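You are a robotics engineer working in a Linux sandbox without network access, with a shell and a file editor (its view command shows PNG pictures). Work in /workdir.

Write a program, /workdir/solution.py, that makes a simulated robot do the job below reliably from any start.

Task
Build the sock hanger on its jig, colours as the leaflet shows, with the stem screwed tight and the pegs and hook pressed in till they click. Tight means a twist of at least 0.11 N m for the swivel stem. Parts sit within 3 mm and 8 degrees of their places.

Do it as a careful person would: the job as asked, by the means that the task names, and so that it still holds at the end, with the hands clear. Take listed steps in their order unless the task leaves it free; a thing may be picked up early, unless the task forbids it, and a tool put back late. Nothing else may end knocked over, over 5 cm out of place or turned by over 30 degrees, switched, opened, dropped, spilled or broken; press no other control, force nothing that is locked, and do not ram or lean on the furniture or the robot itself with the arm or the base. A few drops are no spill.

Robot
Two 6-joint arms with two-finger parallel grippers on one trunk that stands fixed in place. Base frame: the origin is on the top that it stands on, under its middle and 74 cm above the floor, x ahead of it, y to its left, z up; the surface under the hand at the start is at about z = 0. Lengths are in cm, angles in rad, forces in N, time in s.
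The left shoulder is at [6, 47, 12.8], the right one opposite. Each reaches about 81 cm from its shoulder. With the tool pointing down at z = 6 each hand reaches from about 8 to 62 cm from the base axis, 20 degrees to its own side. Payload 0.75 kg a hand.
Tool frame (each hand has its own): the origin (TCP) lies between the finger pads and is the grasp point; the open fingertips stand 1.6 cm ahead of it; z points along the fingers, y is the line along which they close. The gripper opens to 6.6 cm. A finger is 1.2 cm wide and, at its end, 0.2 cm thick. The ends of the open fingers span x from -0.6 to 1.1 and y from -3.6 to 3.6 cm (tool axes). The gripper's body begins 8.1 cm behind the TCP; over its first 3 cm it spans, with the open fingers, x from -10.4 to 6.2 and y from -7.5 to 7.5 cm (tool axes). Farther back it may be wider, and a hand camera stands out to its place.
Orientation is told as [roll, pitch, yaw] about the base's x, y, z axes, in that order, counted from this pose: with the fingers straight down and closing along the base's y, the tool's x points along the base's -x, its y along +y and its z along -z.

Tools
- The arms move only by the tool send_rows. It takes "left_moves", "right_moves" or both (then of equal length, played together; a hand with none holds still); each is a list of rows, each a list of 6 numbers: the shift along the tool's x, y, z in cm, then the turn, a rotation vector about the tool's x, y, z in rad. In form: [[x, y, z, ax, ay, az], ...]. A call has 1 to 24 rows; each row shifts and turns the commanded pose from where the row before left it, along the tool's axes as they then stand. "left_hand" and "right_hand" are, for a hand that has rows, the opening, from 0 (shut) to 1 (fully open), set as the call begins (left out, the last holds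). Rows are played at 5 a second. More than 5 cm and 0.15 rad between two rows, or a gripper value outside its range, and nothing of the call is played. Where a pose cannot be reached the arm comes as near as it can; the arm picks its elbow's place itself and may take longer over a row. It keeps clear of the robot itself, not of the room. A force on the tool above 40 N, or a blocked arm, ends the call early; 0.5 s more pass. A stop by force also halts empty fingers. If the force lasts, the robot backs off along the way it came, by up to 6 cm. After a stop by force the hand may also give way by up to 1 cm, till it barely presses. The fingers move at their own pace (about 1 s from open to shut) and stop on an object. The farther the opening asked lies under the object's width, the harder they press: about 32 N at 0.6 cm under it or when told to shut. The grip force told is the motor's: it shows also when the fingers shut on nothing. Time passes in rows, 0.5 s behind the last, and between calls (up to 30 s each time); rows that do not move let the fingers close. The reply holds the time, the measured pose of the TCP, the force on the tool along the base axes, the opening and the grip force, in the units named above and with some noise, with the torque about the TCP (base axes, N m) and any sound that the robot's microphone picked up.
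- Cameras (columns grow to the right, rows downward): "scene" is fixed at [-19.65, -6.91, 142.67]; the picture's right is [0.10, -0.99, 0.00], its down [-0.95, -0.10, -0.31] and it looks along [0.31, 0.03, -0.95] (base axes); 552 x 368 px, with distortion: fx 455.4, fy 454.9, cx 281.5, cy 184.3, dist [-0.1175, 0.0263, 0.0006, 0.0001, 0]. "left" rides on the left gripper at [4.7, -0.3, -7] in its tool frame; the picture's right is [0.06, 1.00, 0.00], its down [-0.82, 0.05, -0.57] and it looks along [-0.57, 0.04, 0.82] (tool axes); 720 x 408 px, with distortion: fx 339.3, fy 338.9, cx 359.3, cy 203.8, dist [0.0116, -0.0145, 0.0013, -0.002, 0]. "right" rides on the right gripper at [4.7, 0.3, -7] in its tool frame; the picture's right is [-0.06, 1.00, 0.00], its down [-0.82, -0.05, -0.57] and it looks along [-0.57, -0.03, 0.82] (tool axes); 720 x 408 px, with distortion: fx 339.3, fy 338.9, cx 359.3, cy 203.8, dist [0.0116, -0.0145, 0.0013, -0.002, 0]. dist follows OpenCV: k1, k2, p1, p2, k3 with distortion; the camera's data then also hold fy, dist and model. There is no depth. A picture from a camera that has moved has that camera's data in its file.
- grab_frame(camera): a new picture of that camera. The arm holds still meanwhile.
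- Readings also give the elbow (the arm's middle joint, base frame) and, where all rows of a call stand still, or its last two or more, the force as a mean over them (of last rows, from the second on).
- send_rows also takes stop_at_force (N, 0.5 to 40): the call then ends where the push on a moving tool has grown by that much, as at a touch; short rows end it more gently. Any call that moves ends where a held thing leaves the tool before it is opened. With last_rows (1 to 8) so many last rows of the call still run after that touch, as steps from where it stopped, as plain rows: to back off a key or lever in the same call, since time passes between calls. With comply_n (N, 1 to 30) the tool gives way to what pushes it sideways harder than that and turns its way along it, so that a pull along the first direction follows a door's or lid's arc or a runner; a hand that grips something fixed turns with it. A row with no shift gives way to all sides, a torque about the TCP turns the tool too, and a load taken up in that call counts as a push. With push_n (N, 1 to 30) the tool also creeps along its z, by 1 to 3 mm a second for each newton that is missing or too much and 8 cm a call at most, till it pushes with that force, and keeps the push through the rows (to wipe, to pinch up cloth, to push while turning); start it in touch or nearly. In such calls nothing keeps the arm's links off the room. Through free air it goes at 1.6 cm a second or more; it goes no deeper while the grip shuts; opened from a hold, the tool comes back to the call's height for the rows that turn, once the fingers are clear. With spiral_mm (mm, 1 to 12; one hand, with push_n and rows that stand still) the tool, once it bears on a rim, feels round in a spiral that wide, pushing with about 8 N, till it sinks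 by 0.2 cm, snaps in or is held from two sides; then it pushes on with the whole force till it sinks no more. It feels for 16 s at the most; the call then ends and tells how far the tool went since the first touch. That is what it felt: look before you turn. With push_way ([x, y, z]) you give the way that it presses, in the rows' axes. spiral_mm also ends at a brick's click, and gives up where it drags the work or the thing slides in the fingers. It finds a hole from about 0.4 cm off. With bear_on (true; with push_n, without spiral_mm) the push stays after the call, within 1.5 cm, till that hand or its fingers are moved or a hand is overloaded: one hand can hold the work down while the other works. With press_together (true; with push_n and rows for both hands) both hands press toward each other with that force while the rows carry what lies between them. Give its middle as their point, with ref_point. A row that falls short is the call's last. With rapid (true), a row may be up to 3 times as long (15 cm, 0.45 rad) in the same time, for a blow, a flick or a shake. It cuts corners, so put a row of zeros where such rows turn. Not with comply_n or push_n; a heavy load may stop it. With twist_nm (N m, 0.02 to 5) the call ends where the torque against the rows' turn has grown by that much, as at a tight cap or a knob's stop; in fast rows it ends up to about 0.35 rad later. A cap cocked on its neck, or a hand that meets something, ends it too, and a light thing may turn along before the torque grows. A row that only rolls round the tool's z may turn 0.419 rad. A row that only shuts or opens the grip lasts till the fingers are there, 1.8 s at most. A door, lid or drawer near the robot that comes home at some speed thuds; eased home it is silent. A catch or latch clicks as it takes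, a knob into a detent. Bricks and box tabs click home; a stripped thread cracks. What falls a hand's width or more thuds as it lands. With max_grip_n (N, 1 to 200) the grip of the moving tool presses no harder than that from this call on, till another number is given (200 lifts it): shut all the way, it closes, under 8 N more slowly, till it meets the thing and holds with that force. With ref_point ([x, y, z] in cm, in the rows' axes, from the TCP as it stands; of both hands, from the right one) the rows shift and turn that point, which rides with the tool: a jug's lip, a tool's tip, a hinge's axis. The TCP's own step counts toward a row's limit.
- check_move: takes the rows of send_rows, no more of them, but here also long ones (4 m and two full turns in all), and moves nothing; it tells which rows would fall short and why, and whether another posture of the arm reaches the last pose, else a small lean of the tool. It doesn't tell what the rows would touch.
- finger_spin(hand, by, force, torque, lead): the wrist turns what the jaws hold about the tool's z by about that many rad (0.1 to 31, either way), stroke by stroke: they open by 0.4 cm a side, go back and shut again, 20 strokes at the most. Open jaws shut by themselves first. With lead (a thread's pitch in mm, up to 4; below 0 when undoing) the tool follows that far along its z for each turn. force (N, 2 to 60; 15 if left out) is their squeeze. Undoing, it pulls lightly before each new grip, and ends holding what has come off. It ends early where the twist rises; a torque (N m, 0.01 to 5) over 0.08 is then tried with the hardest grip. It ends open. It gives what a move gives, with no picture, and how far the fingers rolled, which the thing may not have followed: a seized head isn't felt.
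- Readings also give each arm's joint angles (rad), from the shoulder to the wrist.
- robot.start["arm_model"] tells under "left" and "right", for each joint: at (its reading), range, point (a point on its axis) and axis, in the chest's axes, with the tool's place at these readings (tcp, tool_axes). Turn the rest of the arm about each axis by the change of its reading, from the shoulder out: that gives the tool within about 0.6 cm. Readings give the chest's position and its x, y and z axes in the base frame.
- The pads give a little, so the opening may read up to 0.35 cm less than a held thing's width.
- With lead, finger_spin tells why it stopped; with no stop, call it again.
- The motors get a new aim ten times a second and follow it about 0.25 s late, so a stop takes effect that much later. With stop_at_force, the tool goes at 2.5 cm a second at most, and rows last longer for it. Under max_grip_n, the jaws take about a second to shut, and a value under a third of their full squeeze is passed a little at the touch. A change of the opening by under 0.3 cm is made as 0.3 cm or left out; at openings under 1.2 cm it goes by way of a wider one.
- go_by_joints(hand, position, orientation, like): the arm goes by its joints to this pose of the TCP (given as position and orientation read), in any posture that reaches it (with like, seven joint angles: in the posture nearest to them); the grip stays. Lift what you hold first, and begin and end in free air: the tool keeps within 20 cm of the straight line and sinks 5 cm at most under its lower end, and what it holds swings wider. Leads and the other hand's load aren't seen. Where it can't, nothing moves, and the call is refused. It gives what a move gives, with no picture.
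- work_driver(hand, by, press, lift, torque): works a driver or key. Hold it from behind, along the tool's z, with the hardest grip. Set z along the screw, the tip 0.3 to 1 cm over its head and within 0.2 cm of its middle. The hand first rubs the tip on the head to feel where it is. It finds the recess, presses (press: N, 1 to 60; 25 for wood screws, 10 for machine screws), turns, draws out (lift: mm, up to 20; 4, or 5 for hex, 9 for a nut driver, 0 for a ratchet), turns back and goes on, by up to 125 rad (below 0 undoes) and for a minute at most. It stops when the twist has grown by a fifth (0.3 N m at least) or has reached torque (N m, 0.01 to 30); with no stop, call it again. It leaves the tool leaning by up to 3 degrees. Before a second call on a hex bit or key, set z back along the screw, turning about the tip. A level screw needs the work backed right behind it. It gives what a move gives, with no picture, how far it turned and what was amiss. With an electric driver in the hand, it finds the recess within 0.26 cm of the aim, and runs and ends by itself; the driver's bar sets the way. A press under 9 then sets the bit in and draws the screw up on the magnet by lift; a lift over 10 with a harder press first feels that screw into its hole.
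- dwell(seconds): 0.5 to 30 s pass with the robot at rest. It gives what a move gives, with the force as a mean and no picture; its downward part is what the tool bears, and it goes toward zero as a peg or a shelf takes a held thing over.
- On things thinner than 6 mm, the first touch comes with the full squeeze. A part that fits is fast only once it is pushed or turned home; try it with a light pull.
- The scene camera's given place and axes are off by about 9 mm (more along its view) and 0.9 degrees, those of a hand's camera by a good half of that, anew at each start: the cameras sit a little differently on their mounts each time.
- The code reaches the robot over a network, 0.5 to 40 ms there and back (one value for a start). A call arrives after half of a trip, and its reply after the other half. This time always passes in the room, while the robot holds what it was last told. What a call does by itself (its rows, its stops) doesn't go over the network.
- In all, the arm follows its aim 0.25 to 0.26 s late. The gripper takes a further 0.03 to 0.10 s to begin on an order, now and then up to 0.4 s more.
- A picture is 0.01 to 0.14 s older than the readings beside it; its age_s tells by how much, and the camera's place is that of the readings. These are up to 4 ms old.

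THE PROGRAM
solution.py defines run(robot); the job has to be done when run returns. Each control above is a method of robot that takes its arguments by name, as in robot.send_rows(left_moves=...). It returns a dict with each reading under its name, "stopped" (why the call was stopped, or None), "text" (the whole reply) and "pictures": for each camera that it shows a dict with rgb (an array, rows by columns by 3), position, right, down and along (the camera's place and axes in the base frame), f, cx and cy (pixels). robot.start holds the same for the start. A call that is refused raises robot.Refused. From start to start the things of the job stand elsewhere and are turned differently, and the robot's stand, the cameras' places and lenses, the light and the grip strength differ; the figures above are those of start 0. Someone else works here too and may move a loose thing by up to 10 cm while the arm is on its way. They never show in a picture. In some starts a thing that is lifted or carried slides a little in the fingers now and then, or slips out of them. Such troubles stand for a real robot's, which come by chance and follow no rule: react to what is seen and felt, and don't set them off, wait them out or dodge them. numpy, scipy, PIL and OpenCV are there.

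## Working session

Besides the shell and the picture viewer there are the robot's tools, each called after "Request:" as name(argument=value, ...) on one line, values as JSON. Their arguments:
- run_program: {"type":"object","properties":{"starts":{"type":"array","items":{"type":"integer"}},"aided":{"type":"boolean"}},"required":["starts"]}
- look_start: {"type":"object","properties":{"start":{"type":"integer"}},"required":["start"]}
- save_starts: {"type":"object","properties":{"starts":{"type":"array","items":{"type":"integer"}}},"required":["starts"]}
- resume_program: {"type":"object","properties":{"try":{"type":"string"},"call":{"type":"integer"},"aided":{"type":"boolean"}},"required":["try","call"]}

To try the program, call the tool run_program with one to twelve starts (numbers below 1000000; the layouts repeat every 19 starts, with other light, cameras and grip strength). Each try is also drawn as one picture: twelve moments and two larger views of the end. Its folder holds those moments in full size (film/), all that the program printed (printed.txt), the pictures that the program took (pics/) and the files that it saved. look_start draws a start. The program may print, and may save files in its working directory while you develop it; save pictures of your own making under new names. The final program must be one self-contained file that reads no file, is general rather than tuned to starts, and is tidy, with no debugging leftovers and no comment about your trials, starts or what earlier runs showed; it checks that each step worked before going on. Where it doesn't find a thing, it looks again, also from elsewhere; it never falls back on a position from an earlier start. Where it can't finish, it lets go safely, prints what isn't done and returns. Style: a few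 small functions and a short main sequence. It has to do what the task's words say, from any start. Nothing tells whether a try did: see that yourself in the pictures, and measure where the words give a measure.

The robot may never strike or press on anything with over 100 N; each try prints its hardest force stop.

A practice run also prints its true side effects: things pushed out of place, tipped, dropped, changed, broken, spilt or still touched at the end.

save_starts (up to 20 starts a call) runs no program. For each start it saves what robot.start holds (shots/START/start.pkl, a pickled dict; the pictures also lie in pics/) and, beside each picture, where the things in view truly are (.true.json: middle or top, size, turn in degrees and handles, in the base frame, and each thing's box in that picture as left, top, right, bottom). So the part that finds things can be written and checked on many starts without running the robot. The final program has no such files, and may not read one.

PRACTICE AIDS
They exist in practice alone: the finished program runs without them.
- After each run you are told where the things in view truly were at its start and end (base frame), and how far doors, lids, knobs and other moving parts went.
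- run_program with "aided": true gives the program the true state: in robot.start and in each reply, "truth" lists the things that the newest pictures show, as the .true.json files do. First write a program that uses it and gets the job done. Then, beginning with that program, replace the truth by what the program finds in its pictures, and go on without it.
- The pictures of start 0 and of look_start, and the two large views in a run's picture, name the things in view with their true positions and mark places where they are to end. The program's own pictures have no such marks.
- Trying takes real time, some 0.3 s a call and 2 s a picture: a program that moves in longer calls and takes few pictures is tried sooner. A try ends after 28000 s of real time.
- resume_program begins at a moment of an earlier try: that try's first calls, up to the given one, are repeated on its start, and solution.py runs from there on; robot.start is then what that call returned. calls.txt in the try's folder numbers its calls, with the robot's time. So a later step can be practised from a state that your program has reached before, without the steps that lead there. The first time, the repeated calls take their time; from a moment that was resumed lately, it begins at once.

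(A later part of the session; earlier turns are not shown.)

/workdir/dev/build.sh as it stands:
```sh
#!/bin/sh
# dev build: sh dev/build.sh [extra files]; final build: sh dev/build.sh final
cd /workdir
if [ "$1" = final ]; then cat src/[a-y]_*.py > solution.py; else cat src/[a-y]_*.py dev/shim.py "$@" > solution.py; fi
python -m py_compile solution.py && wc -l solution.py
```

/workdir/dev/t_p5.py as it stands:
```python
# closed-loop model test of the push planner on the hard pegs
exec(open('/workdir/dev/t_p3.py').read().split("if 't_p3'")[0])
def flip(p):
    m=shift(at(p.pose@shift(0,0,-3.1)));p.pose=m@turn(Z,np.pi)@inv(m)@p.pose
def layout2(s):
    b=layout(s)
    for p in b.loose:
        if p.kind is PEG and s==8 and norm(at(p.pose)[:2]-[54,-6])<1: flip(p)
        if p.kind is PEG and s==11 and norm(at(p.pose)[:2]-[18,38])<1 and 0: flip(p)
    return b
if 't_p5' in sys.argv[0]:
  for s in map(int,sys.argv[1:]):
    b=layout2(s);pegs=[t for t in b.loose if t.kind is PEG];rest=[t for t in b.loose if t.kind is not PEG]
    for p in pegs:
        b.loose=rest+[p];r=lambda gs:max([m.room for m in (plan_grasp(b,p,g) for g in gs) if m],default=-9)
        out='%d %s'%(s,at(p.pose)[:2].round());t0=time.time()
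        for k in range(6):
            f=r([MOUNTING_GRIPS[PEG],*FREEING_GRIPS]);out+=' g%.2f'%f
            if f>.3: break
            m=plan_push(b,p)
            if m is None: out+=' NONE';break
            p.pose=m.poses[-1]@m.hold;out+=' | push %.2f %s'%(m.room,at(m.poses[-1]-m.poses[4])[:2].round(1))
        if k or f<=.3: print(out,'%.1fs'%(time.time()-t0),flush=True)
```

```bash
cd /workdir; cat src/f_job.py; cat dev/shim.py; cat dev/ed.py dev/ol.sh dev/lg.sh
```

```text
# ---------------------------------------------------------------- building the hanger

Seat = namedtuple("Seat", "kind colour x y")
HOME = {PEG: 9.1, STEM: 12.5, HOOK: 15.3}  # heights of the parts' origins: when home,
ENTERED = {PEG: 12.7, STEM: 13.1, HOOK: 15.8}  # when set in far enough to be let go,
DIPPED = {PEG: 14.2, STEM: 13.3, HOOK: 16.0}  # when in but not yet caught,
HOVER = {PEG: 16.7, STEM: 15.3, HOOK: 17.9}  # and when clear above their seats
TIGHT = .2  # N m as read: the twist asked for, and the wrist's own friction


def seat_pose(bench, seat, height):
    return bench.ring @ shift(seat.x, seat.y, height)


def read_leaflet(bench):
    """The parts' seats in the leaflet's order, with the colours that its view from above gives the eyes."""
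    sheet = bench.all(LEAFLET, "white")[0].pose @ shift(0, -15.1, -6.05) @ turn(Y, -np.pi / 2)
    x, y, scale = grid(*[np.arange(-3, 3, .15)] * 2, (.34, .354, .37))
    places = sheet @ shift(x, y, 0) @ (np.eye(4) * np.c_[scale, scale, 0 * scale, 1 + 0 * scale][:, None])
    for arm in sorted(bench.arms, key=lambda arm: norm(arm.shoulder - at(sheet))):
        bench.park(bench.other(arm))
        facing = np.arctan2(sheet[Y, Z], sheet[X, Z])
        for view in bench.look(arm, cameras(at(sheet), facing + np.array([-.3, 0, .3]), (.6, .8, 1), (17, 20, 24))):
            match = ring_match(view, places, 1.5)
            eyes = carry(places[match.argmax()], EYES)
            red, yellow = (evidence([view], colour, eyes, 1.5)[0].reshape(3, 4).mean(1) for colour in ("red", "yellow"))
            colours = np.where(red > .3, "red", np.where(yellow > .3, "yellow", "white")).tolist()
            if match.max() > .25 and len(set(colours)) == 3:
                pegs = [Seat(PEG, colours[k // 4], x, y) for k, (x, y, _) in enumerate(EYES)]
                return pegs + [Seat(STEM, "black", 0, 0), Seat(HOOK, "blue", 0, 0)]
    raise Trouble("the leaflet could not be read")


def watch(bench, arm, backdrop, covers=()):
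    """Measures with the other hand's camera how the part lies in the fingers, where it can only slide and swing."""
    part, tool, view = arm.load, arm.tool(), bench.picture(backdrop.arm)
    view.keep_new(part.colour, backdrop)
    view.fill_gaps(part.colour)
    near, far = sorted(arm.fingers(), key=lambda points: norm(points.mean(0) - at(view.pose)))
    for points in (near, *covers, *[far] * (part.colour in ("white", "black"))):
        view.hide(points)
    x, z, swing = grid(*[np.arange(-1.2, 1.3, .15)] * 2, np.arange(-1.2, 1.25, .05))
    poses = tool @ shift(at(arm.hold)) @ shift(x, 0, z) @ turn(Y, swing) @ shift(-at(arm.hold)) @ arm.hold
    shade, seen = evidence([view], part.colour, carry(poses, part.kind.body))
    part.pose = poses[np.argmax((shade - .5 * seen).mean(1) - .04 * np.hypot(x, z) - .08 * np.abs(swing))]
    part.refine([view], (.3, 0, .3, 0, .1, 0), tool, (2.5, 1.3))
    shade, seen = evidence([view], part.colour, carry(part.pose, part.kind.body))
    if shade.sum() < .55 * seen.sum() or seen.mean() < .1:
        raise Trouble("the %s is not seen in the fingers" % part)
    arm.hold = inv(tool) @ part.pose


def inspect(bench, seat):
    """Looks at a seat from two sides, and notes whether its part stands in it, and how high."""
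    views, part = [], Thing(seat.kind, seat.colour, seat_pose(bench, seat, ENTERED[seat.kind]))
    bench.placed[seat] = part
    for arm in bench.arms:
        bench.park(bench.other(arm))
        views += bench.look_across(arm, part, arm.sign * np.arange(.3, 2.5, .2))
    for view in views:
        view.maps = {"white": view.colour("shaded white"), "black": view.colour("jet")}
        view.fill_gaps(part.colour)
    bench.all(LEAFLET, "white")[0].hide_in(views)
    height, spin = grid(np.arange(HOME[seat.kind] - .4, ENTERED[seat.kind] + 1.5, .1), np.arange(0, 6.2, np.pi / 12))
    poses = seat_pose(bench, seat, height) @ turn(Z, spin)
    part.pose = poses[part.match(views, poses)[0].argmax()]
    part.refine(views, (.1, .1, .3, .02, .02, .2))
    if part.match(views)[0] < .4:
        del bench.placed[seat]


def upright(bench, seat, pose, height):
    """The pose, turned as little as can be, that stands upright over the seat."""
    righted = from_row(np.r_[0, 0, 0, np.cross(pose[:3, Z], UP)]) @ pose
    return shift(at(seat_pose(bench, seat, height)) - at(righted)) @ righted


def holding(bench, arm, seat, height):
    """The tool's pose that holds its part upright over the seat."""
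    return upright(bench, seat, arm.tool() @ arm.hold, height) @ inv(arm.hold)


def come_near(bench, arm, seat):
    """Brings the held part near its seat, and the other hand's camera to the side. Returns that camera's view."""
    heights = np.array([HOVER[seat.kind], ENTERED[seat.kind]])
    paths = seat_pose(bench, seat, heights) @ turn(Z, np.arange(0, 6.2, np.pi / 18))[:, None] @ inv(arm.hold)
    paths = np.concatenate([shift(0, 0, 3) @ paths[:, :1] @ shift(0, 0, -6), paths], 1)
    move = choose(bench, [arm], paths, 4.4, bench.solids())
    if move is None or move.room < ENOUGH:
        raise Trouble("the %s cannot be brought to its seat as it is held" % arm.load)
    begin(bench, move._replace(width=None))
    tool, askew = move.poses[1], np.tile(np.arange(-1.2, 1.3, .2), 2)
    sides = np.arctan2(tool[Y, Y], tool[X, Y]) + np.repeat([0, np.pi], len(askew) // 2) + askew
    arm.load.pose = tool @ arm.hold
    for view in bench.look_across(bench.other(arm), arm.load, sides, arm.solids(arm.joints(tool)), askew ** 2):
        arm.trace([tool], .3)
        return view
    raise Trouble("the %s cannot be looked at" % arm.load)


def off_seat(bench, part, seat):
    """How far the part's axis strays from its seat's."""
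    return norm(carry(inv(seat_pose(bench, seat, 0)) @ part.pose, part.kind.balls[:, :3] * UP)[:, :2], axis=1).max()


def set_in(bench, arm, seat):
    """Sets the held part into its seat. It must be seen to be in before it catches, for then it would lift the ring."""
    part = arm.load
    eye = at(seat_pose(bench, seat, np.repeat([6.5, RING_TOP], 8)) @ turn(Z, np.tile(AROUND, 2)) @ shift(1.4, 0, 0))
    for _ in range(4):
        backdrop = come_near(bench, arm, seat)
        watch(bench, arm, backdrop)
        if part.pose[Z, Z] < .97:
            continue
        poses = [holding(bench, arm, seat, height) for height in np.linspace(HOVER[seat.kind], DIPPED[seat.kind], 3)]
        with suppress(Trouble):
            arm.trace(poses[:1], .2)
            arm.trace(poses[1:], .15)
        with suppress(Trouble):
            watch(bench, arm, backdrop, [eye] * (seat.kind is PEG))
            if off_seat(bench, part, seat) < .6 and part.pose[Z, 3] < DIPPED[seat.kind] + .6:
                break
        arm.slide(poses[0], .6)
    else:
        raise Trouble("the %s does not go into its seat" % part)
    with suppress(Trouble):
        arm.trace([shift(0, 0, ENTERED[seat.kind] - DIPPED[seat.kind]) @ poses[-1]], .25)
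    leave(bench, arm, seat)


def leave(bench, arm, seat):
    """Lets go of the part in its seat, and takes the hand away."""
    bench.placed[seat] = let_go(arm)
    heading, rise, back = grid(AROUND, (1, 3), (2.5, 4))
    away = shift(np.cos(heading) * .3, np.sin(heading) * .3, rise) @ arm.tool() @ shift(0, 0, -back)
    steps = np.linspace(0, 1, 4)[:, None, None] * to_row(inv(arm.tool()) @ away)
    paths = arm.tool() @ np.stack([from_row(step) for step in steps], 1)
    move = choose(bench, [arm], paths, arm.width, bench.solids(), -.02 * (rise + back))
    if move:
        arm.slide(move.poses[-1])


def press_peg(bench, seat):
    """Presses a peg home with the shut fingertips."""
    peg = bench.placed[seat]
    facing, lean, roll = grid(AROUND, (0, .15, .3, .45), AROUND)
    tools = turn(Z, facing) @ turn(Y, np.pi - lean) @ turn(Z, roll) @ shift(-.2, 0, -TIP)
    corners = carry(tools, grid((-.42, .82), (-.6, .6), [TIP]).T)
    weights = np.exp(-corners[..., 2:] / .05)
    tools = shift(-(weights * corners).sum(1) / weights.sum(1)) @ tools  # with the place that touches at the origin
    heights = np.array([peg.pose[Z, 3] + 3, peg.pose[Z, 3] + .8, HOME[PEG]]) + .7
    move = choose(bench, bench.arms, seat_pose(bench, seat, heights) @ tools[:, None], .8, bench.solids([peg]), 2 * lean)
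    if move is None or move.room < ENOUGH:
        raise Trouble("the %s cannot be reached from above" % peg)
    begin(bench, move)
    move.arm.trace(move.poses[1:2], .15)
    try:
        move.arm.press(move.poses[2])
    finally:
        move.arm.slide(move.poses[0])


def press_hook(bench, seat):
    """Grips the hook where it stands on the stem, and presses it home."""
    hook = bench.placed[seat]
    move = plan_grasp(bench, hook, MOUNTING_GRIPS[HOOK])
    if move is None or move.room < ENOUGH:
        raise Trouble("the hook cannot be reached on the stem")
    arm = move.arm
    begin(bench, move)
    close_on(move)
    try:
        arm.press(holding(bench, arm, seat, HOME[HOOK]))
    finally:
        leave(bench, arm, seat)


def stroke(bench, arm, seat, squeeze):
    """Winds the open hand back, grips the stem and turns it on. Returns whether it is tight."""
    roll = -arm.sign * np.eye(6)[5]
    arm.follow([arm.q - (arm.q @ roll + 2.6) * roll])
    arm.trace([upright(bench, seat, arm.tool() @ turn(Y, np.pi), HOME[STEM] + 1.1) @ turn(Y, np.pi)], .12)
    try:
        arm.grip(0, max_grip_n=squeeze)
        if abs(arm.width - 2.5) > .3:
            raise Trouble("the stem is not between the fingers")
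        with suppress(Stopped):
            arm.play([arm.aim + 5 * roll], twist_nm=TIGHT - .05)
        arm.play(arm.aim + np.array([.05, .1, .15, .15])[:, None] * roll)
        return abs(arm.reply[arm.side + "_ft_torque"][Z]) > TIGHT
    finally:
        arm.grip(4.2, max_grip_n=200)


def tighten_stem(bench, seat):
    """Screws the stem down by strokes of the wrist, with a grip that slips before the thread comes to harm."""
    paths = seat_pose(bench, seat, HOME[STEM] + np.array([5, 3, 1.1])) @ (turn(Z, AROUND) @ turn(Y, np.pi))[:, None]
    move = choose(bench, bench.arms, paths, 4.2, bench.solids([bench.placed[seat]]))
    if move is None:
        raise Trouble("the stem cannot be reached from above")
    begin(bench, move)
    move.arm.trace(move.poses[1:])
    try:
        tight = any(stroke(bench, move.arm, seat, squeeze) for squeeze in (22, 22, 22, 22, 22, 26, 30))
    finally:
        move.arm.slide(shift(0, 0, 4) @ move.arm.tool())
    if not tight:
        raise Trouble("the stem does not come tight")


def make_fast(bench, seat):
    """Screws the stem tight, or presses a peg or the hook in unless it has clicked already."""
    if seat.kind is STEM:
        tighten_stem(bench, seat)
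        inspect(bench, seat)
        if seat not in bench.placed or abs(bench.placed[seat].pose[Z, 3] - HOME[STEM]) > .35:
            raise Trouble("the stem is not seen to be home")
        return
    if not any(arm.clicked for arm in bench.arms):
        (press_peg if seat.kind is PEG else press_hook)(bench, seat)
    if not any(arm.clicked for arm in bench.arms):
        raise Trouble("the %s did not click" % bench.placed[seat])
    bench.placed[seat].pose[Z, 3] = HOME[seat.kind]


def mount(bench, seat):
    """Puts a part into its seat and makes it fast. A second try begins with a fresh look at everything."""
    if bench.begun == seat:
        inspect(bench, seat)
        bench.survey()
    bench.begun = seat
    if seat not in bench.placed:
        for arm in bench.arms:
            arm.clicked = False
        set_in(bench, fetch(bench, seat.kind, seat.colour), seat)
    make_fast(bench, seat)


def prepare(bench):
    """Finds the ring and the things round it. Returns the seats, in the leaflet's order."""
    if bench.ring is None:
        calibrate(bench)
    bench.survey()
    return read_leaflet(bench)


def clear_hands(bench):
    """Lays down what the hands still hold, and parks them."""
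    for arm in bench.arms:
        if arm.load:
            arm.grip(0)
            if arm.width > .3:
                lay_down(bench, arm)
        arm.load = None
    for arm in bench.arms:
        bench.park(arm)
        arm.settle()


def persist(bench, step, *details, tries=8):
    """Does a step; after trouble, clears the hands and tries again."""
    for attempt in range(tries):
        try:
            if attempt:
                clear_hands(bench)
            return step(bench, *details)
        except (Trouble, bench.robot.Refused) as trouble:
            print("Trouble:", trouble)
            bench.failed += [bench.move] if bench.move else []
    raise Trouble("given up after %d tries" % tries)


def run(robot):
    bench, todo = Bench(robot), None
    try:
        todo = persist(bench, prepare)
        while todo:
            persist(bench, mount, todo[0])
            todo.pop(0)
        print("The hanger is built.")
    except Trouble as trouble:
        left = ", ".join("%s %s" % (seat.colour, seat.kind.name) for seat in todo) if todo else "the whole hanger"
        print("Not done (%s): %s" % (trouble, left))
    with suppress(Trouble):
        persist(bench, clear_hands, tries=2)


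# ======== dev shim
import pickle as _pk, time as _tm, traceback as _tb
np.set_printoptions(linewidth=220, suppress=True, precision=2)
_F = open('log.txt', 'w', buffering=1); _D = dict(views=[], calls=0, depth=0, bench=None, truth=[], events=[], last={})
def _log(*a): print(' ' * _D['depth'] + ' '.join(str(x) for x in a), file=_F)
def _fmt(x):
    if isinstance(x, Move): return 'Move(%s room %.2f score %.2f w%s to %s z%s q%s %s)' % (x.arm.side, x.room, x.score, x.width, at(x.poses[-1]), x.poses[-1][:3, 2], x.q, _fmt(x.part))
    if isinstance(x, Thing): return '%s@%s%s' % (x, at(x.pose), x.pose[:3, 2])
    if isinstance(x, Arm): return x.side
    if isinstance(x, Bench): return ''
    if isinstance(x, Seat): return '%s %s(%.1f,%.1f)' % (x.colour, x.kind.name, x.x, x.y)
    if isinstance(x, Kind): return x.name
    if isinstance(x, View): return 'view%d' % x.n
    if isinstance(x, (tuple, list)): return '[' + ' '.join(_fmt(y) for y in x[:5]) + ']'
    if isinstance(x, np.ndarray) and x.size > 8: return 'arr'
    return str(x)
def _W():
    b = _D['bench']; r = [t for t in _D['ring0']]
    return b.ring @ inv(shift(r[0], r[1], 0)) if r and b.ring is not None else np.eye(4)
def _err(t):
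    mid = {'peg': -3.1, 'stem': -.6, 'hook': 3.2, 'stand': -3.1}.get(t.kind.name)
    T = [x for x in _D['truth'] if x['name'].endswith(t.kind.name)]
    if mid is None or not T: return ''
    c = at(inv(_W()) @ t.pose @ shift(0, 0, mid)); x = min(T, key=lambda x: norm(x['centre'] - c))
    return 'TRUE-EST %s tilt %s/%.0f' % (x['centre'] - c, x['tilt'], np.degrees(np.arccos(t.pose[2, 2].clip(-1, 1)))) if norm(x['centre'] - c) < 8 else 'TRUE?'
def _state():
    b = _D['bench']; f = lambda t: (t.kind.name, t.colour, t.pose)
    return dict(loose=[f(t) for t in b.loose], placed=[(k.x, k.y, *f(t)) for k, t in b.placed.items()], ring=b.ring, unseen=bool(b.unseen),
                arms={a.side: dict(q=a.q, aim=a.aim, sag=a.sag, width=a.width, errors=a.errors, table_tone=a.table_tone, mount=a.mount, hold=a.hold, load=a.load and f(a.load)) for a in b.arms})
def _wrap(owner, name, after=None):
    f = getattr(owner, name) if owner else globals()[name]
    def g(*a, **k):
        _log('>', name, *[_fmt(x) for x in a], 'call', _D['calls'], 'ev', len(_D['events'])); _D['depth'] += 1; t = _tm.process_time()
        _D['events'].append(dict(name=name, call=_D['calls'], view=len(_D['views']), state=_state(), args=[_fmt(x) for x in a]))
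        try: r = f(*a, **k)
        except Exception as e:
            _D['depth'] -= 1; _log('!!', name, repr(e)[:200]); raise
        _D['depth'] -= 1; x = after(r, *a) if after else ''
        if r is not None or x: _log('<', name, '' if r is None else _fmt(r), x or '', 'cpu %.1f' % (_tm.process_time() - t))
        return r
    setattr(owner, name, g) if owner else globals().__setitem__(name, g)
def _list(r, b, *a): return ''.join('\n' + ' ' * 12 + _fmt(t) for t in b.loose)
for _n in 'calibrate read_leaflet mount fetch take lay_down push come_near set_in leave press_peg press_hook tighten_stem stroke clear_hands'.split(): _wrap(None, _n)
_wrap(None, 'plan_pick', lambda r, *a: _err(r[1].part)); _wrap(Bench, 'survey', _list); _wrap(Bench, 'find_things'); _wrap(Bench, 'check', lambda r, b, v: str([len(b.all(PEG, c)) for c in ('red', 'white', 'yellow')]))
_wrap(None, 'watch', lambda r, b, a, *v: '%s hold %s %s %s' % (_fmt(a.load), at(a.hold), a.hold[:3, 2], _err(a.load))); _wrap(Arm, 'press')
_wrap(None, 'inspect', lambda r, b, s: _fmt(b.placed[s]) + ' ' + _err(b.placed[s]) if s in b.placed else 'EMPTY'); _wrap(None, 'plan_lift', lambda r, b, a: str(at(r.poses[-1]) - at(r.poses[0])) if r else 'NONE')
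_m = Thing.match
def _match(self, views, poses=None):
    r = _m(self, views, poses)
    if poses is None and _D['events'][-1]['name'] in ('watch', 'inspect'): _log('match', self, '%.2f seen %.2f' % r)
    return r
Thing.match = _match
_pic = Bench.picture
def _picture(self, arm):
    v = _pic(self, arm); v.n = len(_D['views']); _log('pic', v.n, arm.side, 'call', _D['calls'], at(v.pose))
    _D['views'].append(dict(v.__dict__, rgb=cv2.imencode('.jpg', v.rgb, [1, 97, cv2.IMWRITE_JPEG_SAMPLING_FACTOR, cv2.IMWRITE_JPEG_SAMPLING_FACTOR_444])[1], clear=None, maps={}, arm=arm.side, width=arm.width, truth=_D['truth'], call=_D['calls'])); return v
Bench.picture = _picture
_sl = Arm.slide
def _slide(self, goal, *a, **k):
    try: return _sl(self, goal, *a, **k)
    finally: _log('   miss', at(self.tool()) - at(goal))
Arm.slide = _slide
class _Robot:
    def __init__(s, r): s.r, s.start, s.Refused = r, r.start, r.Refused
    def seen(s, r):
        _D['calls'] += 1
        if r.get('pictures') and 'truth' in r:
            _D['truth'] = r['truth']
            for t in r['truth']:
                if t['name'] == 'hanger ring' and not _D['ring0']: _D['ring0'] = t['centre']
        return r
    def go_by_joints(s, **k):
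        r = s.seen(s.r.go_by_joints(**k)); _log(' .', _D['calls'], 'go_by_joints'); return r
    def grab_frame(s, **k): return s.seen(s.r.grab_frame(**k))
    def send_rows(s, **k):
        r = s.seen(s.r.send_rows(**k)); side = 'left' if 'left_moves' in k else 'right'; a = _D['bench'].arms[side == 'right']; a.read(r)
        _log(' .', _D['calls'], r['time_s'], side[0], len(k[side + '_moves']), at(a.tool()), 'F', r[side + '_wrist_force'], 'Tz', r[side + '_ft_torque'][2], 'w', r[side + '_width'], r[side + '_grasp_force'], 'q', a.q[3:], ('HEARD %s' % r['heard']) if r.get('heard') else '', ('STOP ' + r['stopped']) if r['stopped'] else '')
        odd = [l for l in r['text'].split('\n') if l.strip() and not l.startswith(('time_s', 'left_', 'right_', 'left joints', 'right joints', 'chest', 'heard', 'stops so', 'stopped'))]
        if odd: _log('TEXT', odd)
        return r
_init = Bench.__init__
def _binit(self, robot):
    _D['bench'] = self; _D['ring0'] = []; _init(self, robot)
    if globals().get('_SETUP'): _SETUP(self)
Bench.__init__ = _binit
_run = run
def run(robot):
    t = _tm.time()
    try: _run(_Robot(robot))
    except Exception: _log(_tb.format_exc()); print(_tb.format_exc()[-700:])
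    finally:
        _pk.dump(dict(views=_D['views'], events=_D['events'], state=_state(), W=_W()), open('dump.pkl', 'wb'))
        print('calls', _D['calls'], 'pics', len(_D['views']), 'real %.0f cpu %.0f' % (_tm.time() - t, _tm.process_time()))
class Ed:
    def __init__(s,p): s.p='/workdir/'+p;s.s=open(s.p).read()
    def rep(s,a,b):
        assert s.s.count(a)>=1,a
        s.s=s.s.replace(a,b);s.w()
    def cut(s,a,b,new):
        i=s.s.index(a);j=s.s.index(b,i) if b else len(s.s);s.s=s.s[:i]+new+s.s[j:];s.w()
    def w(s): open(s.p,'w').write(s.s)
A,B,C,D,E,F=[Ed('src/'+n+'.py') for n in 'a_base b_vision c_things d_bench e_handling f_job'.split()];S=Ed('dev/shim.py')
#!/bin/sh
# short outline: one line per mount
for r in "$@"; do echo "== $r"; awk '
/^> mount/{printf "\n%s %s c%s:",$3,$4,$(NF-2)}
/^> clear_hands/{printf " [clear]"}
/> (take|push|lay_down|set_in|press_peg|tighten_stem|survey|stroke|inspect|leave) /{n=$2; printf " %s",n; if(n=="take"||n=="push") printf "(%s %s c%s)",substr($3,6,1),$5,$(NF-2)}
/> watch /{printf " w"}
/> press /{printf " P"}
/HEARD/{printf " *%s*",$NF}
/^ *!! /{m=$0; sub(/^ *!! [a-z_]+ /,"",m); if(m!=last) printf " !!{c%s %s}",c,substr(m,9,48); last=m}
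$1=="."{c=$2; last=""}' /workdir/runs/$r/log.txt; echo; done
#!/bin/sh
# lg.sh RUN from to : log lines between two call numbers (all detail);  lg.sh RUN : outline
f=$(ls -d /workdir/runs/$1)/log.txt
if [ -z "$2" ]; then grep -vE '^ *(\. [0-9]+ |miss|pic |match |[a-z]+ (peg|stem|hook|stand|leaflet)@)' $f | sed 's/  */ /g' | cut -c1-${W:-170}
else awk -v a=$2 -v b=$3 '$1=="."{c=$2} c>=a&&c<=b' $f | sed 's/  */ /g' | awk '$1=="miss"{printf " %s",$0;next}{printf "\n%s",substr($0,1,'${W:-170}')}'; echo; fi
```

```bash
cd /workdir; cat src/b_vision.py
```

```text
# ---------------------------------------------------------------- pictures

def ramp(value, low, high):
    return np.clip((value - low) / (high - low), 0, 1)


def hull(pixels):
    return pixels[cv2.convexHull(pixels.astype(np.float32), returnPoints=False)[:, 0]]


COLOURS = {  # ramps on a pixel's tones, counted from those of the table; the lowest of them counts
    "blue": lambda r, b, light: [ramp(1.6 * b - r, .2, .8)],
    "red": lambda r, b, light: [ramp(r + .8 * b, .4, .8), ramp(light, -2.6, -2.2)],
    "yellow": lambda r, b, light: [ramp(-b, .12, .42), ramp(-b - r, -.14, .06)],
    "white": lambda r, b, light: [ramp(r + b + .15 * light, .14, .34), ramp(r + b, .1, .2), ramp(b - .5 * r, -.2, -.1),
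                                  ramp(r - .5 * b, -.15, -.03), ramp(light, -.8, -.4)],
    "shaded white": lambda r, b, light: [ramp(r + b, .07, .22), ramp(b - .5 * r, -.2, -.08),
                                         ramp(r - .5 * b, -.12, -.02), ramp(light, -1.3, -.9)],
    "grey": lambda r, b, light: [ramp(np.abs(r - b), .4, .25), ramp(light, -.8, -.5)],
    "jet": lambda r, b, light: [ramp(np.abs(r - b + .05), .5, .35), ramp(light, -.5, -.9)],
    "wood": lambda r, b, light: [ramp(r - .6 * b + .2 * np.minimum(light, 0), .1, .24), ramp(r + b, -.35, -.15),
                                 ramp(r + b, .75, .55)],
    "black": lambda r, b, light: [ramp(light, .1, -.7), ramp(r, .03, .11), ramp(r, .8, .6)],
}


class View:
    """A picture freed of distortion, with its camera's pose and maps of the colours in it."""

    def __init__(self, picture, arm):
        self.focal = np.array([picture["f"], picture.get("fy", picture["f"])])
        self.middle = np.array([picture["cx"], picture["cy"]])
        self.size = picture["rgb"].shape[1::-1]
        lens = np.vstack([np.c_[np.diag(self.focal), self.middle], UP])
        bend = np.array(picture.get("dist", [0.0] * 5))
        maps = cv2.initUndistortRectifyMap(lens, bend, None, lens, self.size, cv2.CV_32FC1)
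        self.rgb = cv2.remap(picture["rgb"], *maps, cv2.INTER_LINEAR, borderMode=cv2.BORDER_REPLICATE)
        told = shift(picture["position"])
        told[:3, :3] = Rotation.from_matrix(np.c_[picture["right"], picture["down"], picture["along"]]).as_matrix()
        self.arm, self.q, self.mount = arm, arm.q, inv(arm.links(arm.q)[2]) @ told
        self.fingers, self.maps = arm.fingers(), {}
        self.place()
        self.uncover()

    def uncover(self):
        """Takes the whole picture into account again, but for its rim and the hand's own fingers."""
        self.clear = np.pad(np.ones(np.subtract(self.size[::-1], 6), np.uint8), 3)
        for points in self.fingers:
            self.hide(points)

    def place(self):
        self.pose = self.arm.tool(self.q) @ self.mount @ from_row(self.arm.errors[12:])

    def project(self, points, camera=None):
        local = carry(inv(self.pose if camera is None else camera), points)
        return local[..., :2] / np.maximum(local[..., 2:], 0.5) * self.focal + self.middle

    def onto(self, pixels, height, camera=None):
        """Where the pixels' rays meet a level plane."""
        camera = self.pose if camera is None else camera
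        rays = np.c_[(pixels - self.middle) / self.focal, np.ones(len(pixels))] @ camera[:3, :3].T
        return at(camera) + rays * (height - camera[Z, 3]) / np.minimum(rays[:, 2:], -1e-3)

    def corners(self, points):
        return hull(self.project(points)).round().astype(np.int32)

    def hide(self, points):
        """Leaves the part of the picture that a convex thing covers out of account."""
        corners = self.corners(points)
        cv2.fillConvexPoly(self.clear, corners, 0)
        cv2.polylines(self.clear, [corners], True, 0, 5)

    def tones(self):
        """Logarithms of red over green, blue over green, and green."""
        red, green, blue = cv2.split(np.log(cv2.GaussianBlur(self.rgb + np.float32(4), (0, 0), .7)))
        return red - green, blue - green, green

    def table_tone(self):
        """The commonest of the greenish tones in the picture."""
        tones, tone = np.dstack(self.tones())[::6, ::6].reshape(-1, 3), np.array([-.2, -.13, 0])
        for _ in range(4):
            tone = np.median(tones[np.argsort(norm((tones - tone)[:, :2], axis=1))[:len(tones) // 5]], 0)
        return tone

    def colour(self, name, blur=0):
        """How surely each pixel has that colour, from 0 to 255."""
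        if name not in self.maps:
            tones = [tone - np.float32(table) for tone, table in zip(self.tones(), self.arm.table_tone)]
            self.maps[name] = (255 * np.min(COLOURS[name](*tones), 0)).astype(np.uint8)
        return cv2.GaussianBlur(self.maps[name], (0, 0), blur) if blur else self.maps[name]

    def keep_new(self, name, backdrop):
        """Keeps of a colour only what differs from an earlier view from the same place, soft shadows apart."""
        now, before = (np.log(cv2.GaussianBlur(view.rgb + np.float32(15), (0, 0), 1)) for view in (self, backdrop))
        change = (128 + 100 * (now - before)).clip(0, 255).astype(np.uint8)
        change = cv2.absdiff(change, cv2.medianBlur(change, 81)).max(-1)
        new = self.colour({"white": "grey", "black": "jet"}.get(name, name)) * ramp(change, 7., 20.)
        self.maps[name] = cv2.morphologyEx(new.astype(np.uint8), cv2.MORPH_OPEN, np.ones((3, 3)))

    def fill_gaps(self, name):
        """Fills in narrow gaps in a colour, as that between a peg's legs."""
        self.maps[name] = cv2.morphologyEx(self.colour(name), cv2.MORPH_CLOSE, np.ones((9, 9)))

    def index(self, points):
        """Where the points show in the flattened picture; those beyond it fall on its rim."""
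        lens = np.vstack([np.c_[np.diag(self.focal), self.middle + .5], UP]) @ inv(self.pose)[:3]
        column, row, depth = (lens[:, :3] @ points.reshape(-1, 3).T + lens[:, 3:]).astype(np.float32)
        column, row = ((along / np.maximum(depth, 1e-3)).clip(0, size - 1).astype(np.int32)
                       for along, size in zip((column, row), self.size))
        return (row * self.size[0] + column).reshape(points.shape[:-1])


def evidence(views, colour, points, blur=0):
    """How much each point has the colour, from 0 to 1, in the views that see it; and whether any does."""
    total, seen = np.zeros((2,) + points.shape[:-1], np.uint16)
    for view in views:
        index = view.index(points)
        total += np.take(view.colour(colour, blur) * view.clear, index)
        seen += np.take(view.clear, index)
    return total / np.maximum(seen, 1) / 255, seen > 0


def fit(views, colour, outline, spread, blurs):
    """Finds the numbers, each near zero, with which a shape covers just what has its colour.

    outline(view, numbers, pixels) tells how far the pixels lie outside the shape, in pixels.
    """
    steps = np.zeros(len(spread) + 1)

    def outside(view, steps, pixels):  # the last number widens the shape, as colours bleed
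        return outline(view, steps[:-1] * spread, pixels) - .2 * steps[-1]
    for blur in blurs:
        samples = []
        for view in views:
            pixels = band(view, lambda pixels: outside(view, steps, pixels), 2 * blur + 1)
            pixels = CHANCE.permutation(pixels)[:int(6000 / blur)]
            samples.append((view, pixels, view.colour(colour, blur / 2)[pixels[:, 1], pixels[:, 0]] / 255))

        def misfit(trial):
            return np.concatenate([.5 - .5 * np.tanh(outside(view, trial, pixels) / blur) - shade
                                   for view, pixels, shade in samples] + [trial])
        steps = least_squares(misfit, steps, max_nfev=6, ftol=1e-3, xtol=1e-3, loss="soft_l1", f_scale=.3).x
    return steps[:-1] * spread


def band(view, outside, width):
    """The pixels in clear view that lie within some width of an outline."""
    coarse = np.mgrid[3:view.size[0] - 3:7, 3:view.size[1] - 3:7].reshape(2, -1).T
    coarse = coarse[np.abs(outside(coarse)) < width + 5]
    pixels = (coarse[:, None] + np.mgrid[-3:4, -3:4].reshape(2, -1).T).reshape(-1, 2)
    return pixels[(np.abs(outside(pixels)) < width) & (view.clear[pixels[:, 1], pixels[:, 0]] > 0)]


# ---------------------------------------------------------------- the ring, and calibration on it

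RING_BOTTOM, RING_TOP = 7.6, 8.35
EYES = np.array([(radius * np.cos(k * np.pi / 4), radius * np.sin(k * np.pi / 4), RING_TOP)
                 for radius, first in ((6, 1), (11.5, 0), (11.5, 1)) for k in range(first, 8, 2)])
ERROR_SPREAD = np.repeat([.05, .05, .3, .005, .6, .01], 3)


def ring_outside(x, y):
    """How far points lie outside the ring, seen from above."""
    x, y = np.maximum(np.abs(x), np.abs(y)), np.minimum(np.abs(x), np.abs(y))
    out = np.hypot(x, y)
    eye = np.min([np.hypot(x - a, y - b) for a, b, _ in EYES[::4]], 0)
    parts = [np.abs(out - 11.5) - .37, np.abs(out - 6) - .335, np.maximum(y - .445, out - 11.5),
             eye - 1.4, out - 1.8]
    return np.maximum(np.min(parts, 0), .975 - eye)


def ring_match(view, poses, blur):
    """How well the ring, at each of some poses, matches the blue in a view."""
    points = np.random.default_rng(0).uniform([-14, -14, 8], [14, 14, 8], (500, 3))
    pattern = ramp(ring_outside(points[:, X], points[:, Y]), .6, -.2)
    blue = evidence([view], "blue", carry(poses, points), blur)[0]
    blue, pattern = blue - blue.mean(1, keepdims=True), pattern - pattern.mean()
    return blue @ pattern / (norm(blue, axis=1) + 1) / norm(pattern)


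def find_ring(view, around, reach, yaws):
    """The ring's pose as a view shows it, or None."""
    x, y = grid(*[np.arange(-reach, reach, .6)] * 2)
    blur = .35 * view.focal[0] / norm(at(view.pose) - at(around))
    places = around @ shift(x, y, 0)
    places = places[np.argsort(-evidence([view], "blue", at(places) + 8 * UP, 2 * blur)[0])[:150]]
    poses = np.concatenate([places @ turn(Z, yaw) @ shift(0, 0, z) for yaw in yaws for z in (-1, 0, 1)])
    match = ring_match(view, poses, blur)
    return poses[match.argmax()] if match.max() > .3 else None


def camera_by_ring(view, ring, blurs=(7, 4, 2.5, 1.3, 1.3)):
    """The camera's pose in the ring's frame, found from a near guess at the ring's pose; or None."""
    camera = inv(ring) @ view.pose
    pivot = shift(0, 0, norm(at(camera) - 8 * UP))

    def outline(view, row, pixels):
        trial = camera @ pivot @ from_row(row) @ inv(pivot)
        low, high = view.onto(pixels, RING_BOTTOM, trial), view.onto(pixels, RING_TOP, trial)
        points = np.array([low, (low + high) / 2, high])
        return ring_outside(points[..., X], points[..., Y]).min(0) * view.focal[0] / norm(low - at(trial), axis=1)
    row = fit([view], "blue", outline, np.array([2, 2, 2, .1, .1, .1]), blurs)
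    camera = camera @ pivot @ from_row(row) @ inv(pivot)
    return camera if ring_match(view, (view.pose @ inv(camera))[None], 2)[0] > .5 else None


def solve_errors(arms, ring, sightings):
    """Sets the arms' errors so that their cameras' poses agree with those that the ring showed.

    Returns the ring's pose and how badly each sighting fits.
    """
    ahead, scales = shift(0, 0, 25), np.array([.03, .03, .05, .004, .004, .002])

    def ring_at(steps):
        return ring @ shift(3 * steps[-3], 3 * steps[-2], 0) @ turn(Z, .1 * steps[-1])

    def misfit(steps):
        for arm, errors in zip(arms, steps[:-3].reshape(2, -1)):
            arm.errors = errors * ERROR_SPREAD
        for view, _ in sightings:
            view.place()
        misses = [inv(ring_at(steps) @ camera @ ahead) @ view.pose @ ahead for view, camera in sightings]
        return np.r_[(to_row(np.array(misses)) / scales).ravel(), steps]
    steps = np.r_[np.concatenate([arm.errors / ERROR_SPREAD for arm in arms]), 0, 0, 0]
    steps = least_squares(misfit, steps, loss="soft_l1", f_scale=3, max_nfev=12, ftol=1e-4).x
    return ring_at(steps), norm(misfit(steps)[:-len(steps)].reshape(-1, 6), axis=1)
```

```bash
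cd /workdir; sh dev/build.sh; ls runs | tail -20; cat dev/t_p6.py; cat dev/lib.py; cat dev/x5.py; cat dev/x6.py
```

```text
1588 solution.py
033_start6
033_start9
034_start19
034_start20
034_start22
034_start23
034_start26
034_start27
034_start28
034_start30
035_start0
035_start3
036_start0
036_start1
036_start11
036_start3
036_start4
036_start8
037_start0
038_start8
# closed-loop model test of plan_pick on random placements: t_p6.py seed count
exec(open('/workdir/dev/t_p5.py').read().split("if 't_p5'")[0])
import os
if os.environ.get('P'): exec(open(os.environ['P']).read())
def sample(rng):
    s=int(rng.integers(12));b=layout2(s);b.loose=[t for t in b.loose if t.kind is not PEG];b.placed=dict(list(b.placed.items())[:rng.integers(12)])
    while True:
        st=b.all(STAND,'wood')[rng.integers(2)];c=carry(st.pose,np.array([[rng.uniform(-18,18),rng.uniform(-14,14),0]]))[0]
        P=shift(c[0],c[1],0)@turn(Z,rng.uniform(0,6.28))@shift(-3.1,0,0)@PEG.rests[0];p=Thing(PEG,'red',P);mid=at(P@shift(0,0,-3.1))
        l=carry(inv(st.pose),mid[None])[0]
        if 10<mid[0]<55 and abs(mid[1])<44 and (abs(l[0])>11 or abs(l[1])>5.8) and np.max(np.abs(carry(inv(st.pose),at(P)[None])[0,:2])-(11,5.8))>.85 and clearance(carry_balls(P,PEG.balls),b.fixed[-1].solids())>.5 and clearance(carry_balls(shift(0,0,.3)@P,PEG.balls),b.solids())>-.1 and min(norm(mid[:2]-[6,47]),norm(mid[:2]-[6,-47]))>14: break
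    b.loose.append(p);return s,b,p
def loop(b,p,rng,n=7):
    out=''
    for k in range(n):
        try: a,m=plan_pick(b,[p])
        except Trouble: return out+' NONE',k,False
        out+=' | %s %.2f/%.2f'%(a,m.room,worth(m))
        if a!='push': return out,k,True
        out+=str(at(m.poses[7]-m.poses[4])[:2].round(1));P=m.poses[7]@m.hold
        if m.part.kind is STAND:
            out+='SHOVE';T=P@inv(m.part.pose);b.shoved.add(P[1,3]>0)
            for t in b.loose:
                if t.kind in (STEM,HOOK,STAND) and (t.pose[1,3]>b.ring[1,3])==(P[1,3]>b.ring[1,3]): t.pose=T@t.pose
            continue
        for _ in range(20):
            Q=shift(*rng.normal(0,.3,2),0)@shift(at(P))@turn(Z,rng.normal(0,.12))@shift(-at(P))@P
            if clearance(carry_balls(shift(0,0,.3)@Q,PEG.balls),b.solids([p]))>-.1: P=Q;break
        p.pose=P
    return out+' LOOP',n,False
if 't_p6' in sys.argv[0]:
  R=[]
  for seed in eval(sys.argv[1]):
    rng=np.random.default_rng(seed);s,b,p=sample(rng);x=at(p.pose)[:2].round();t0=time.time();out,k,ok=loop(b,p,rng);R.append((k,ok))
    if k>2 or not ok or 'SHOVE' in out or ' -0.' in out.replace('[ -','[-') and any(w.startswith('-0.') and '/' in w for w in out.split()): print(seed,s,x,out,'%.0fs'%(time.time()-t0),flush=True)
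  print('pushes',np.bincount([k for k,_ in R]),'failed',sum(not ok for _,ok in R),'of',len(R))
import glob,pickle,time,sys,json
src=''.join(open(f).read() for f in sorted(glob.glob('/workdir/src/[a-y]_*.py')))
open('/workdir/tmp/full.py','w').write(src)
exec(compile(src,'/workdir/tmp/full.py','exec'))
np.set_printoptions(linewidth=200,suppress=True,precision=2)
class Rb: pass
def stub(s=0):
    r=Rb();r.start=pickle.load(open(f'/workdir/shots/{s}/start.pkl','rb'));return r
def tile(ims,cols,name='a'):
    ims=list(ims)
    while len(ims)%cols: ims.append(ims[0]*0)
    cv2.imwrite(f'/workdir/tmp/{name}.png',np.vstack([np.hstack(ims[k:k+cols]) for k in range(0,len(ims),cols)]))
def load(run,name='views.pkl',remask=True):
    d=pickle.load(open(sorted(glob.glob(f'/workdir/runs/{run}/{name}'))[-1],'rb'));r=stub(0);arms={}
    for side,a in d['arms'].items():
        arms[side]=Arm(r,side);arms[side].__dict__.update(a)
    V=[]
    for x in d['views']:
        v=View.__new__(View);v.__dict__.update(x);v.arm=A=arms[x['arm']];V.append(v);A.q=v.q
        if remask:
            v.clear=np.pad(np.ones(np.subtract(v.size[::-1], 6), np.uint8), 3)
            for p in A.fingers(): v.hide(p)
    return V,arms,d
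def truth(s):
    T={}
    for f in glob.glob(f'/workdir/shots/{s%19}/pics/*.true.json'):
        for t in json.load(open(f))['things']: T[(t['name'],tuple(t['centre']))]=t
    return list(T.values())
PAL=dict(blue=(255,120,0),red=(0,0,255),yellow=(0,255,255),white=(255,255,255),wood=(30,90,130),black=(160,0,160))
def draw(v,things,scale=1):
    im=v.rgb[...,::-1].copy();im=cv2.resize(im,None,fx=scale,fy=scale,interpolation=cv2.INTER_AREA if scale<1 else cv2.INTER_CUBIC)
    for t in things:
        for p in t.kind.pieces: cv2.polylines(im,[(((hull(v.project(carry(t.pose,p)))+.5)*scale-.5).clip(-3000,3000)*8).astype(np.int32)],True,(255,0,255),1,cv2.LINE_AA,3)
    return im
def scatter(x,y,g=None,title='',size=(300,250)):
    im=np.full((size[1],size[0],3),255,np.uint8);a,b=np.abs(x).max()*1.05+1e-9,np.abs(y).max()*1.05+1e-9
    cv2.line(im,(0,size[1]//2),(size[0],size[1]//2),(200,)*3);cv2.line(im,(size[0]//2,0),(size[0]//2,size[1]),(200,)*3);cv2.rectangle(im,(0,0),(size[0]-1,size[1]-1),(0,0,0))
    C=np.random.default_rng(0).integers(0,220,(500,3))
    for k,(u,v) in enumerate(zip(x,y)): cv2.circle(im,(int((u/a+1)/2*size[0]),int((1-v/b)/2*size[1])),2,C[0 if g is None else int(g[k])].tolist(),-1)
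    cv2.putText(im,'%s x%.3g y%.3g'%(title,a,b),(3,12),0,.42,(0,0,0));return im
KINDS={k.name:k for k in (PEG,STEM,HOOK,STAND,LEAFLET)}
class Dump:
    def __init__(s,run):
        s.d=d=pickle.load(open(glob.glob(f'/workdir/runs/{run}/dump.pkl')[0],'rb'));s.b=s.bench(d['state']);s.W=d['W'];s.ev=d['events']
    def bench(s,st):
        if isinstance(st,int): st=s.ev[st]['state']
        b=Bench(stub(0));T=lambda x:Thing(KINDS[x[0]],x[1],x[2].copy())
        b.ring=st['ring'];b.loose=[T(x) for x in st['loose']];b.unseen=UNSEEN if st['unseen'] else []
        b.placed={Seat(KINDS[x[2]],x[3],x[0],x[1]):T(x[2:]) for x in st['placed']}
        if b.ring is not None: b.fixed.append(Thing(JIG,None,b.ring))
        for a in b.arms:
            a.__dict__.update(st['arms'][a.side]);a.load=a.load and T(a.load)
        return b
    def view(s,n):
        x=s.d['views'][n];v=View.__new__(View);v.__dict__.update(x);v.rgb=cv2.imdecode(x['rgb'],1);v.arm=s.b.arms[x['arm']=='right'];v.maps={};v.n=n;v.uncover();return v
    def true(s,v,name):
        return [carry(s.W,np.array([t['centre']]))[0] for t in v.truth if t['name'].endswith(name)]
def crop(v,p,im,size=(300,300),scale=1):
    c=v.project(np.array([p]))[0];M=np.array([[scale,0,size[0]/2-scale*c[0]],[0,scale,size[1]/2-scale*c[1]]]);return cv2.warpAffine(im,M,size,flags=cv2.INTER_CUBIC)


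_T = dict(at=None, log=[])
_pp = plan_pick
def plan_pick(bench, parts):
    p = min(parts, key=lambda p: norm(at(p.pose @ shift(0, 0, -3)) - _T['at'])); _T['at'] = at(p.pose @ shift(0, 0, -3))
    return _pp(bench, [p])
def _free(bench, colour):
    if _T['again']: bench.survey()
    _T['again'] = True
    for _ in range(8):
        action, move = aim(bench, PEG, colour)
        _T['log'].append('%s%s %.2f c%d' % (action, '' if move.part.kind is PEG else ' STAND', move.room, _D['calls']))
        mine = norm(at(move.part.pose @ shift(0, 0, -3)) - _T['at']) < .1
        if action == 'push':
            p0 = move.part.pose; push(bench, move)
            if move.part.kind is PEG:
                want = move.poses[7] @ move.hold
                if mine: _T['at'] = at(want @ shift(0, 0, -3))
                got = min(bench.all(PEG, move.part.colour), key=lambda p: norm(at((p.pose - want) @ shift(0, 0, -3)))).pose
                ends = np.array([[0, 0, 0], [0, 0, -6.]]); F = shift(*at(p0)[:2], 0) @ turn(Z, np.arctan2(-p0[1, 2], -p0[0, 2]))
                _T['log'].append('want %s got %s' % tuple((carry(inv(F) @ P, ends) - carry(inv(F) @ p0, ends))[:, :2].ravel().round(1) for P in (want, got)))
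            continue
        take(bench, move); lay_down(bench, move.arm)
        if mine: return
    raise Trouble('loop')
def _run(robot):
    bench = Bench(robot)
    calibrate(bench); bench.survey()
    hard = [(p.colour, at(p.pose @ shift(0, 0, -3))) for p in bench.loose if p.kind is PEG and max([m.room for m in (plan_grasp(bench, p, g, [t for t in bench.loose if t.kind is PEG]) for g in [MOUNTING_GRIPS[PEG], *FREEING_GRIPS]) if m], default=-9) < .3]
    for colour, place in hard:
        _T.update(at=place, log=[], again=False)
        try: persist(bench, _free, colour, tries=3)
        except Trouble as e: print('FAILED', e)
        print(colour, place[:2].round(), ' | '.join(_T['log']))
    clear_hands(bench)


def _run(robot):
    import re
    bench = Bench(robot); R = robot.r; out = []
    arm = bench.arms[0]
    for a in bench.arms: a.settle(); bench.go(a, PARK, OPEN)
    for width in (2.2,):
        arm.grip(width); arm.settle(); here = arm.links(arm.q)[2]
        for az, yaw, z in product((-.4, 0, .4, .8, 1.2, 1.57), (0, .8, -.8, 1.57, -1.57, 2.3, -2.3), (2, 4) if width < 6 else (2,)):
            F = shift(6, 47, 0) @ turn(Z, -az)
            poses = [here] + [F @ shift(r, 0, h) @ turn(Z, yaw) @ turn(Y, np.pi) for r, h in ((25, 12), (25, z), *[(r, z) for r in np.arange(21, 10.4, -.5)])]
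            poses = np.array(poses); rows = to_row(inv(poses[:-1]) @ poses[1:]).round(6).tolist()
            t = R.check_move(left_moves=rows)['text']
            _log(width, az, yaw, z, t[:400].replace('\n', ' / '))
```

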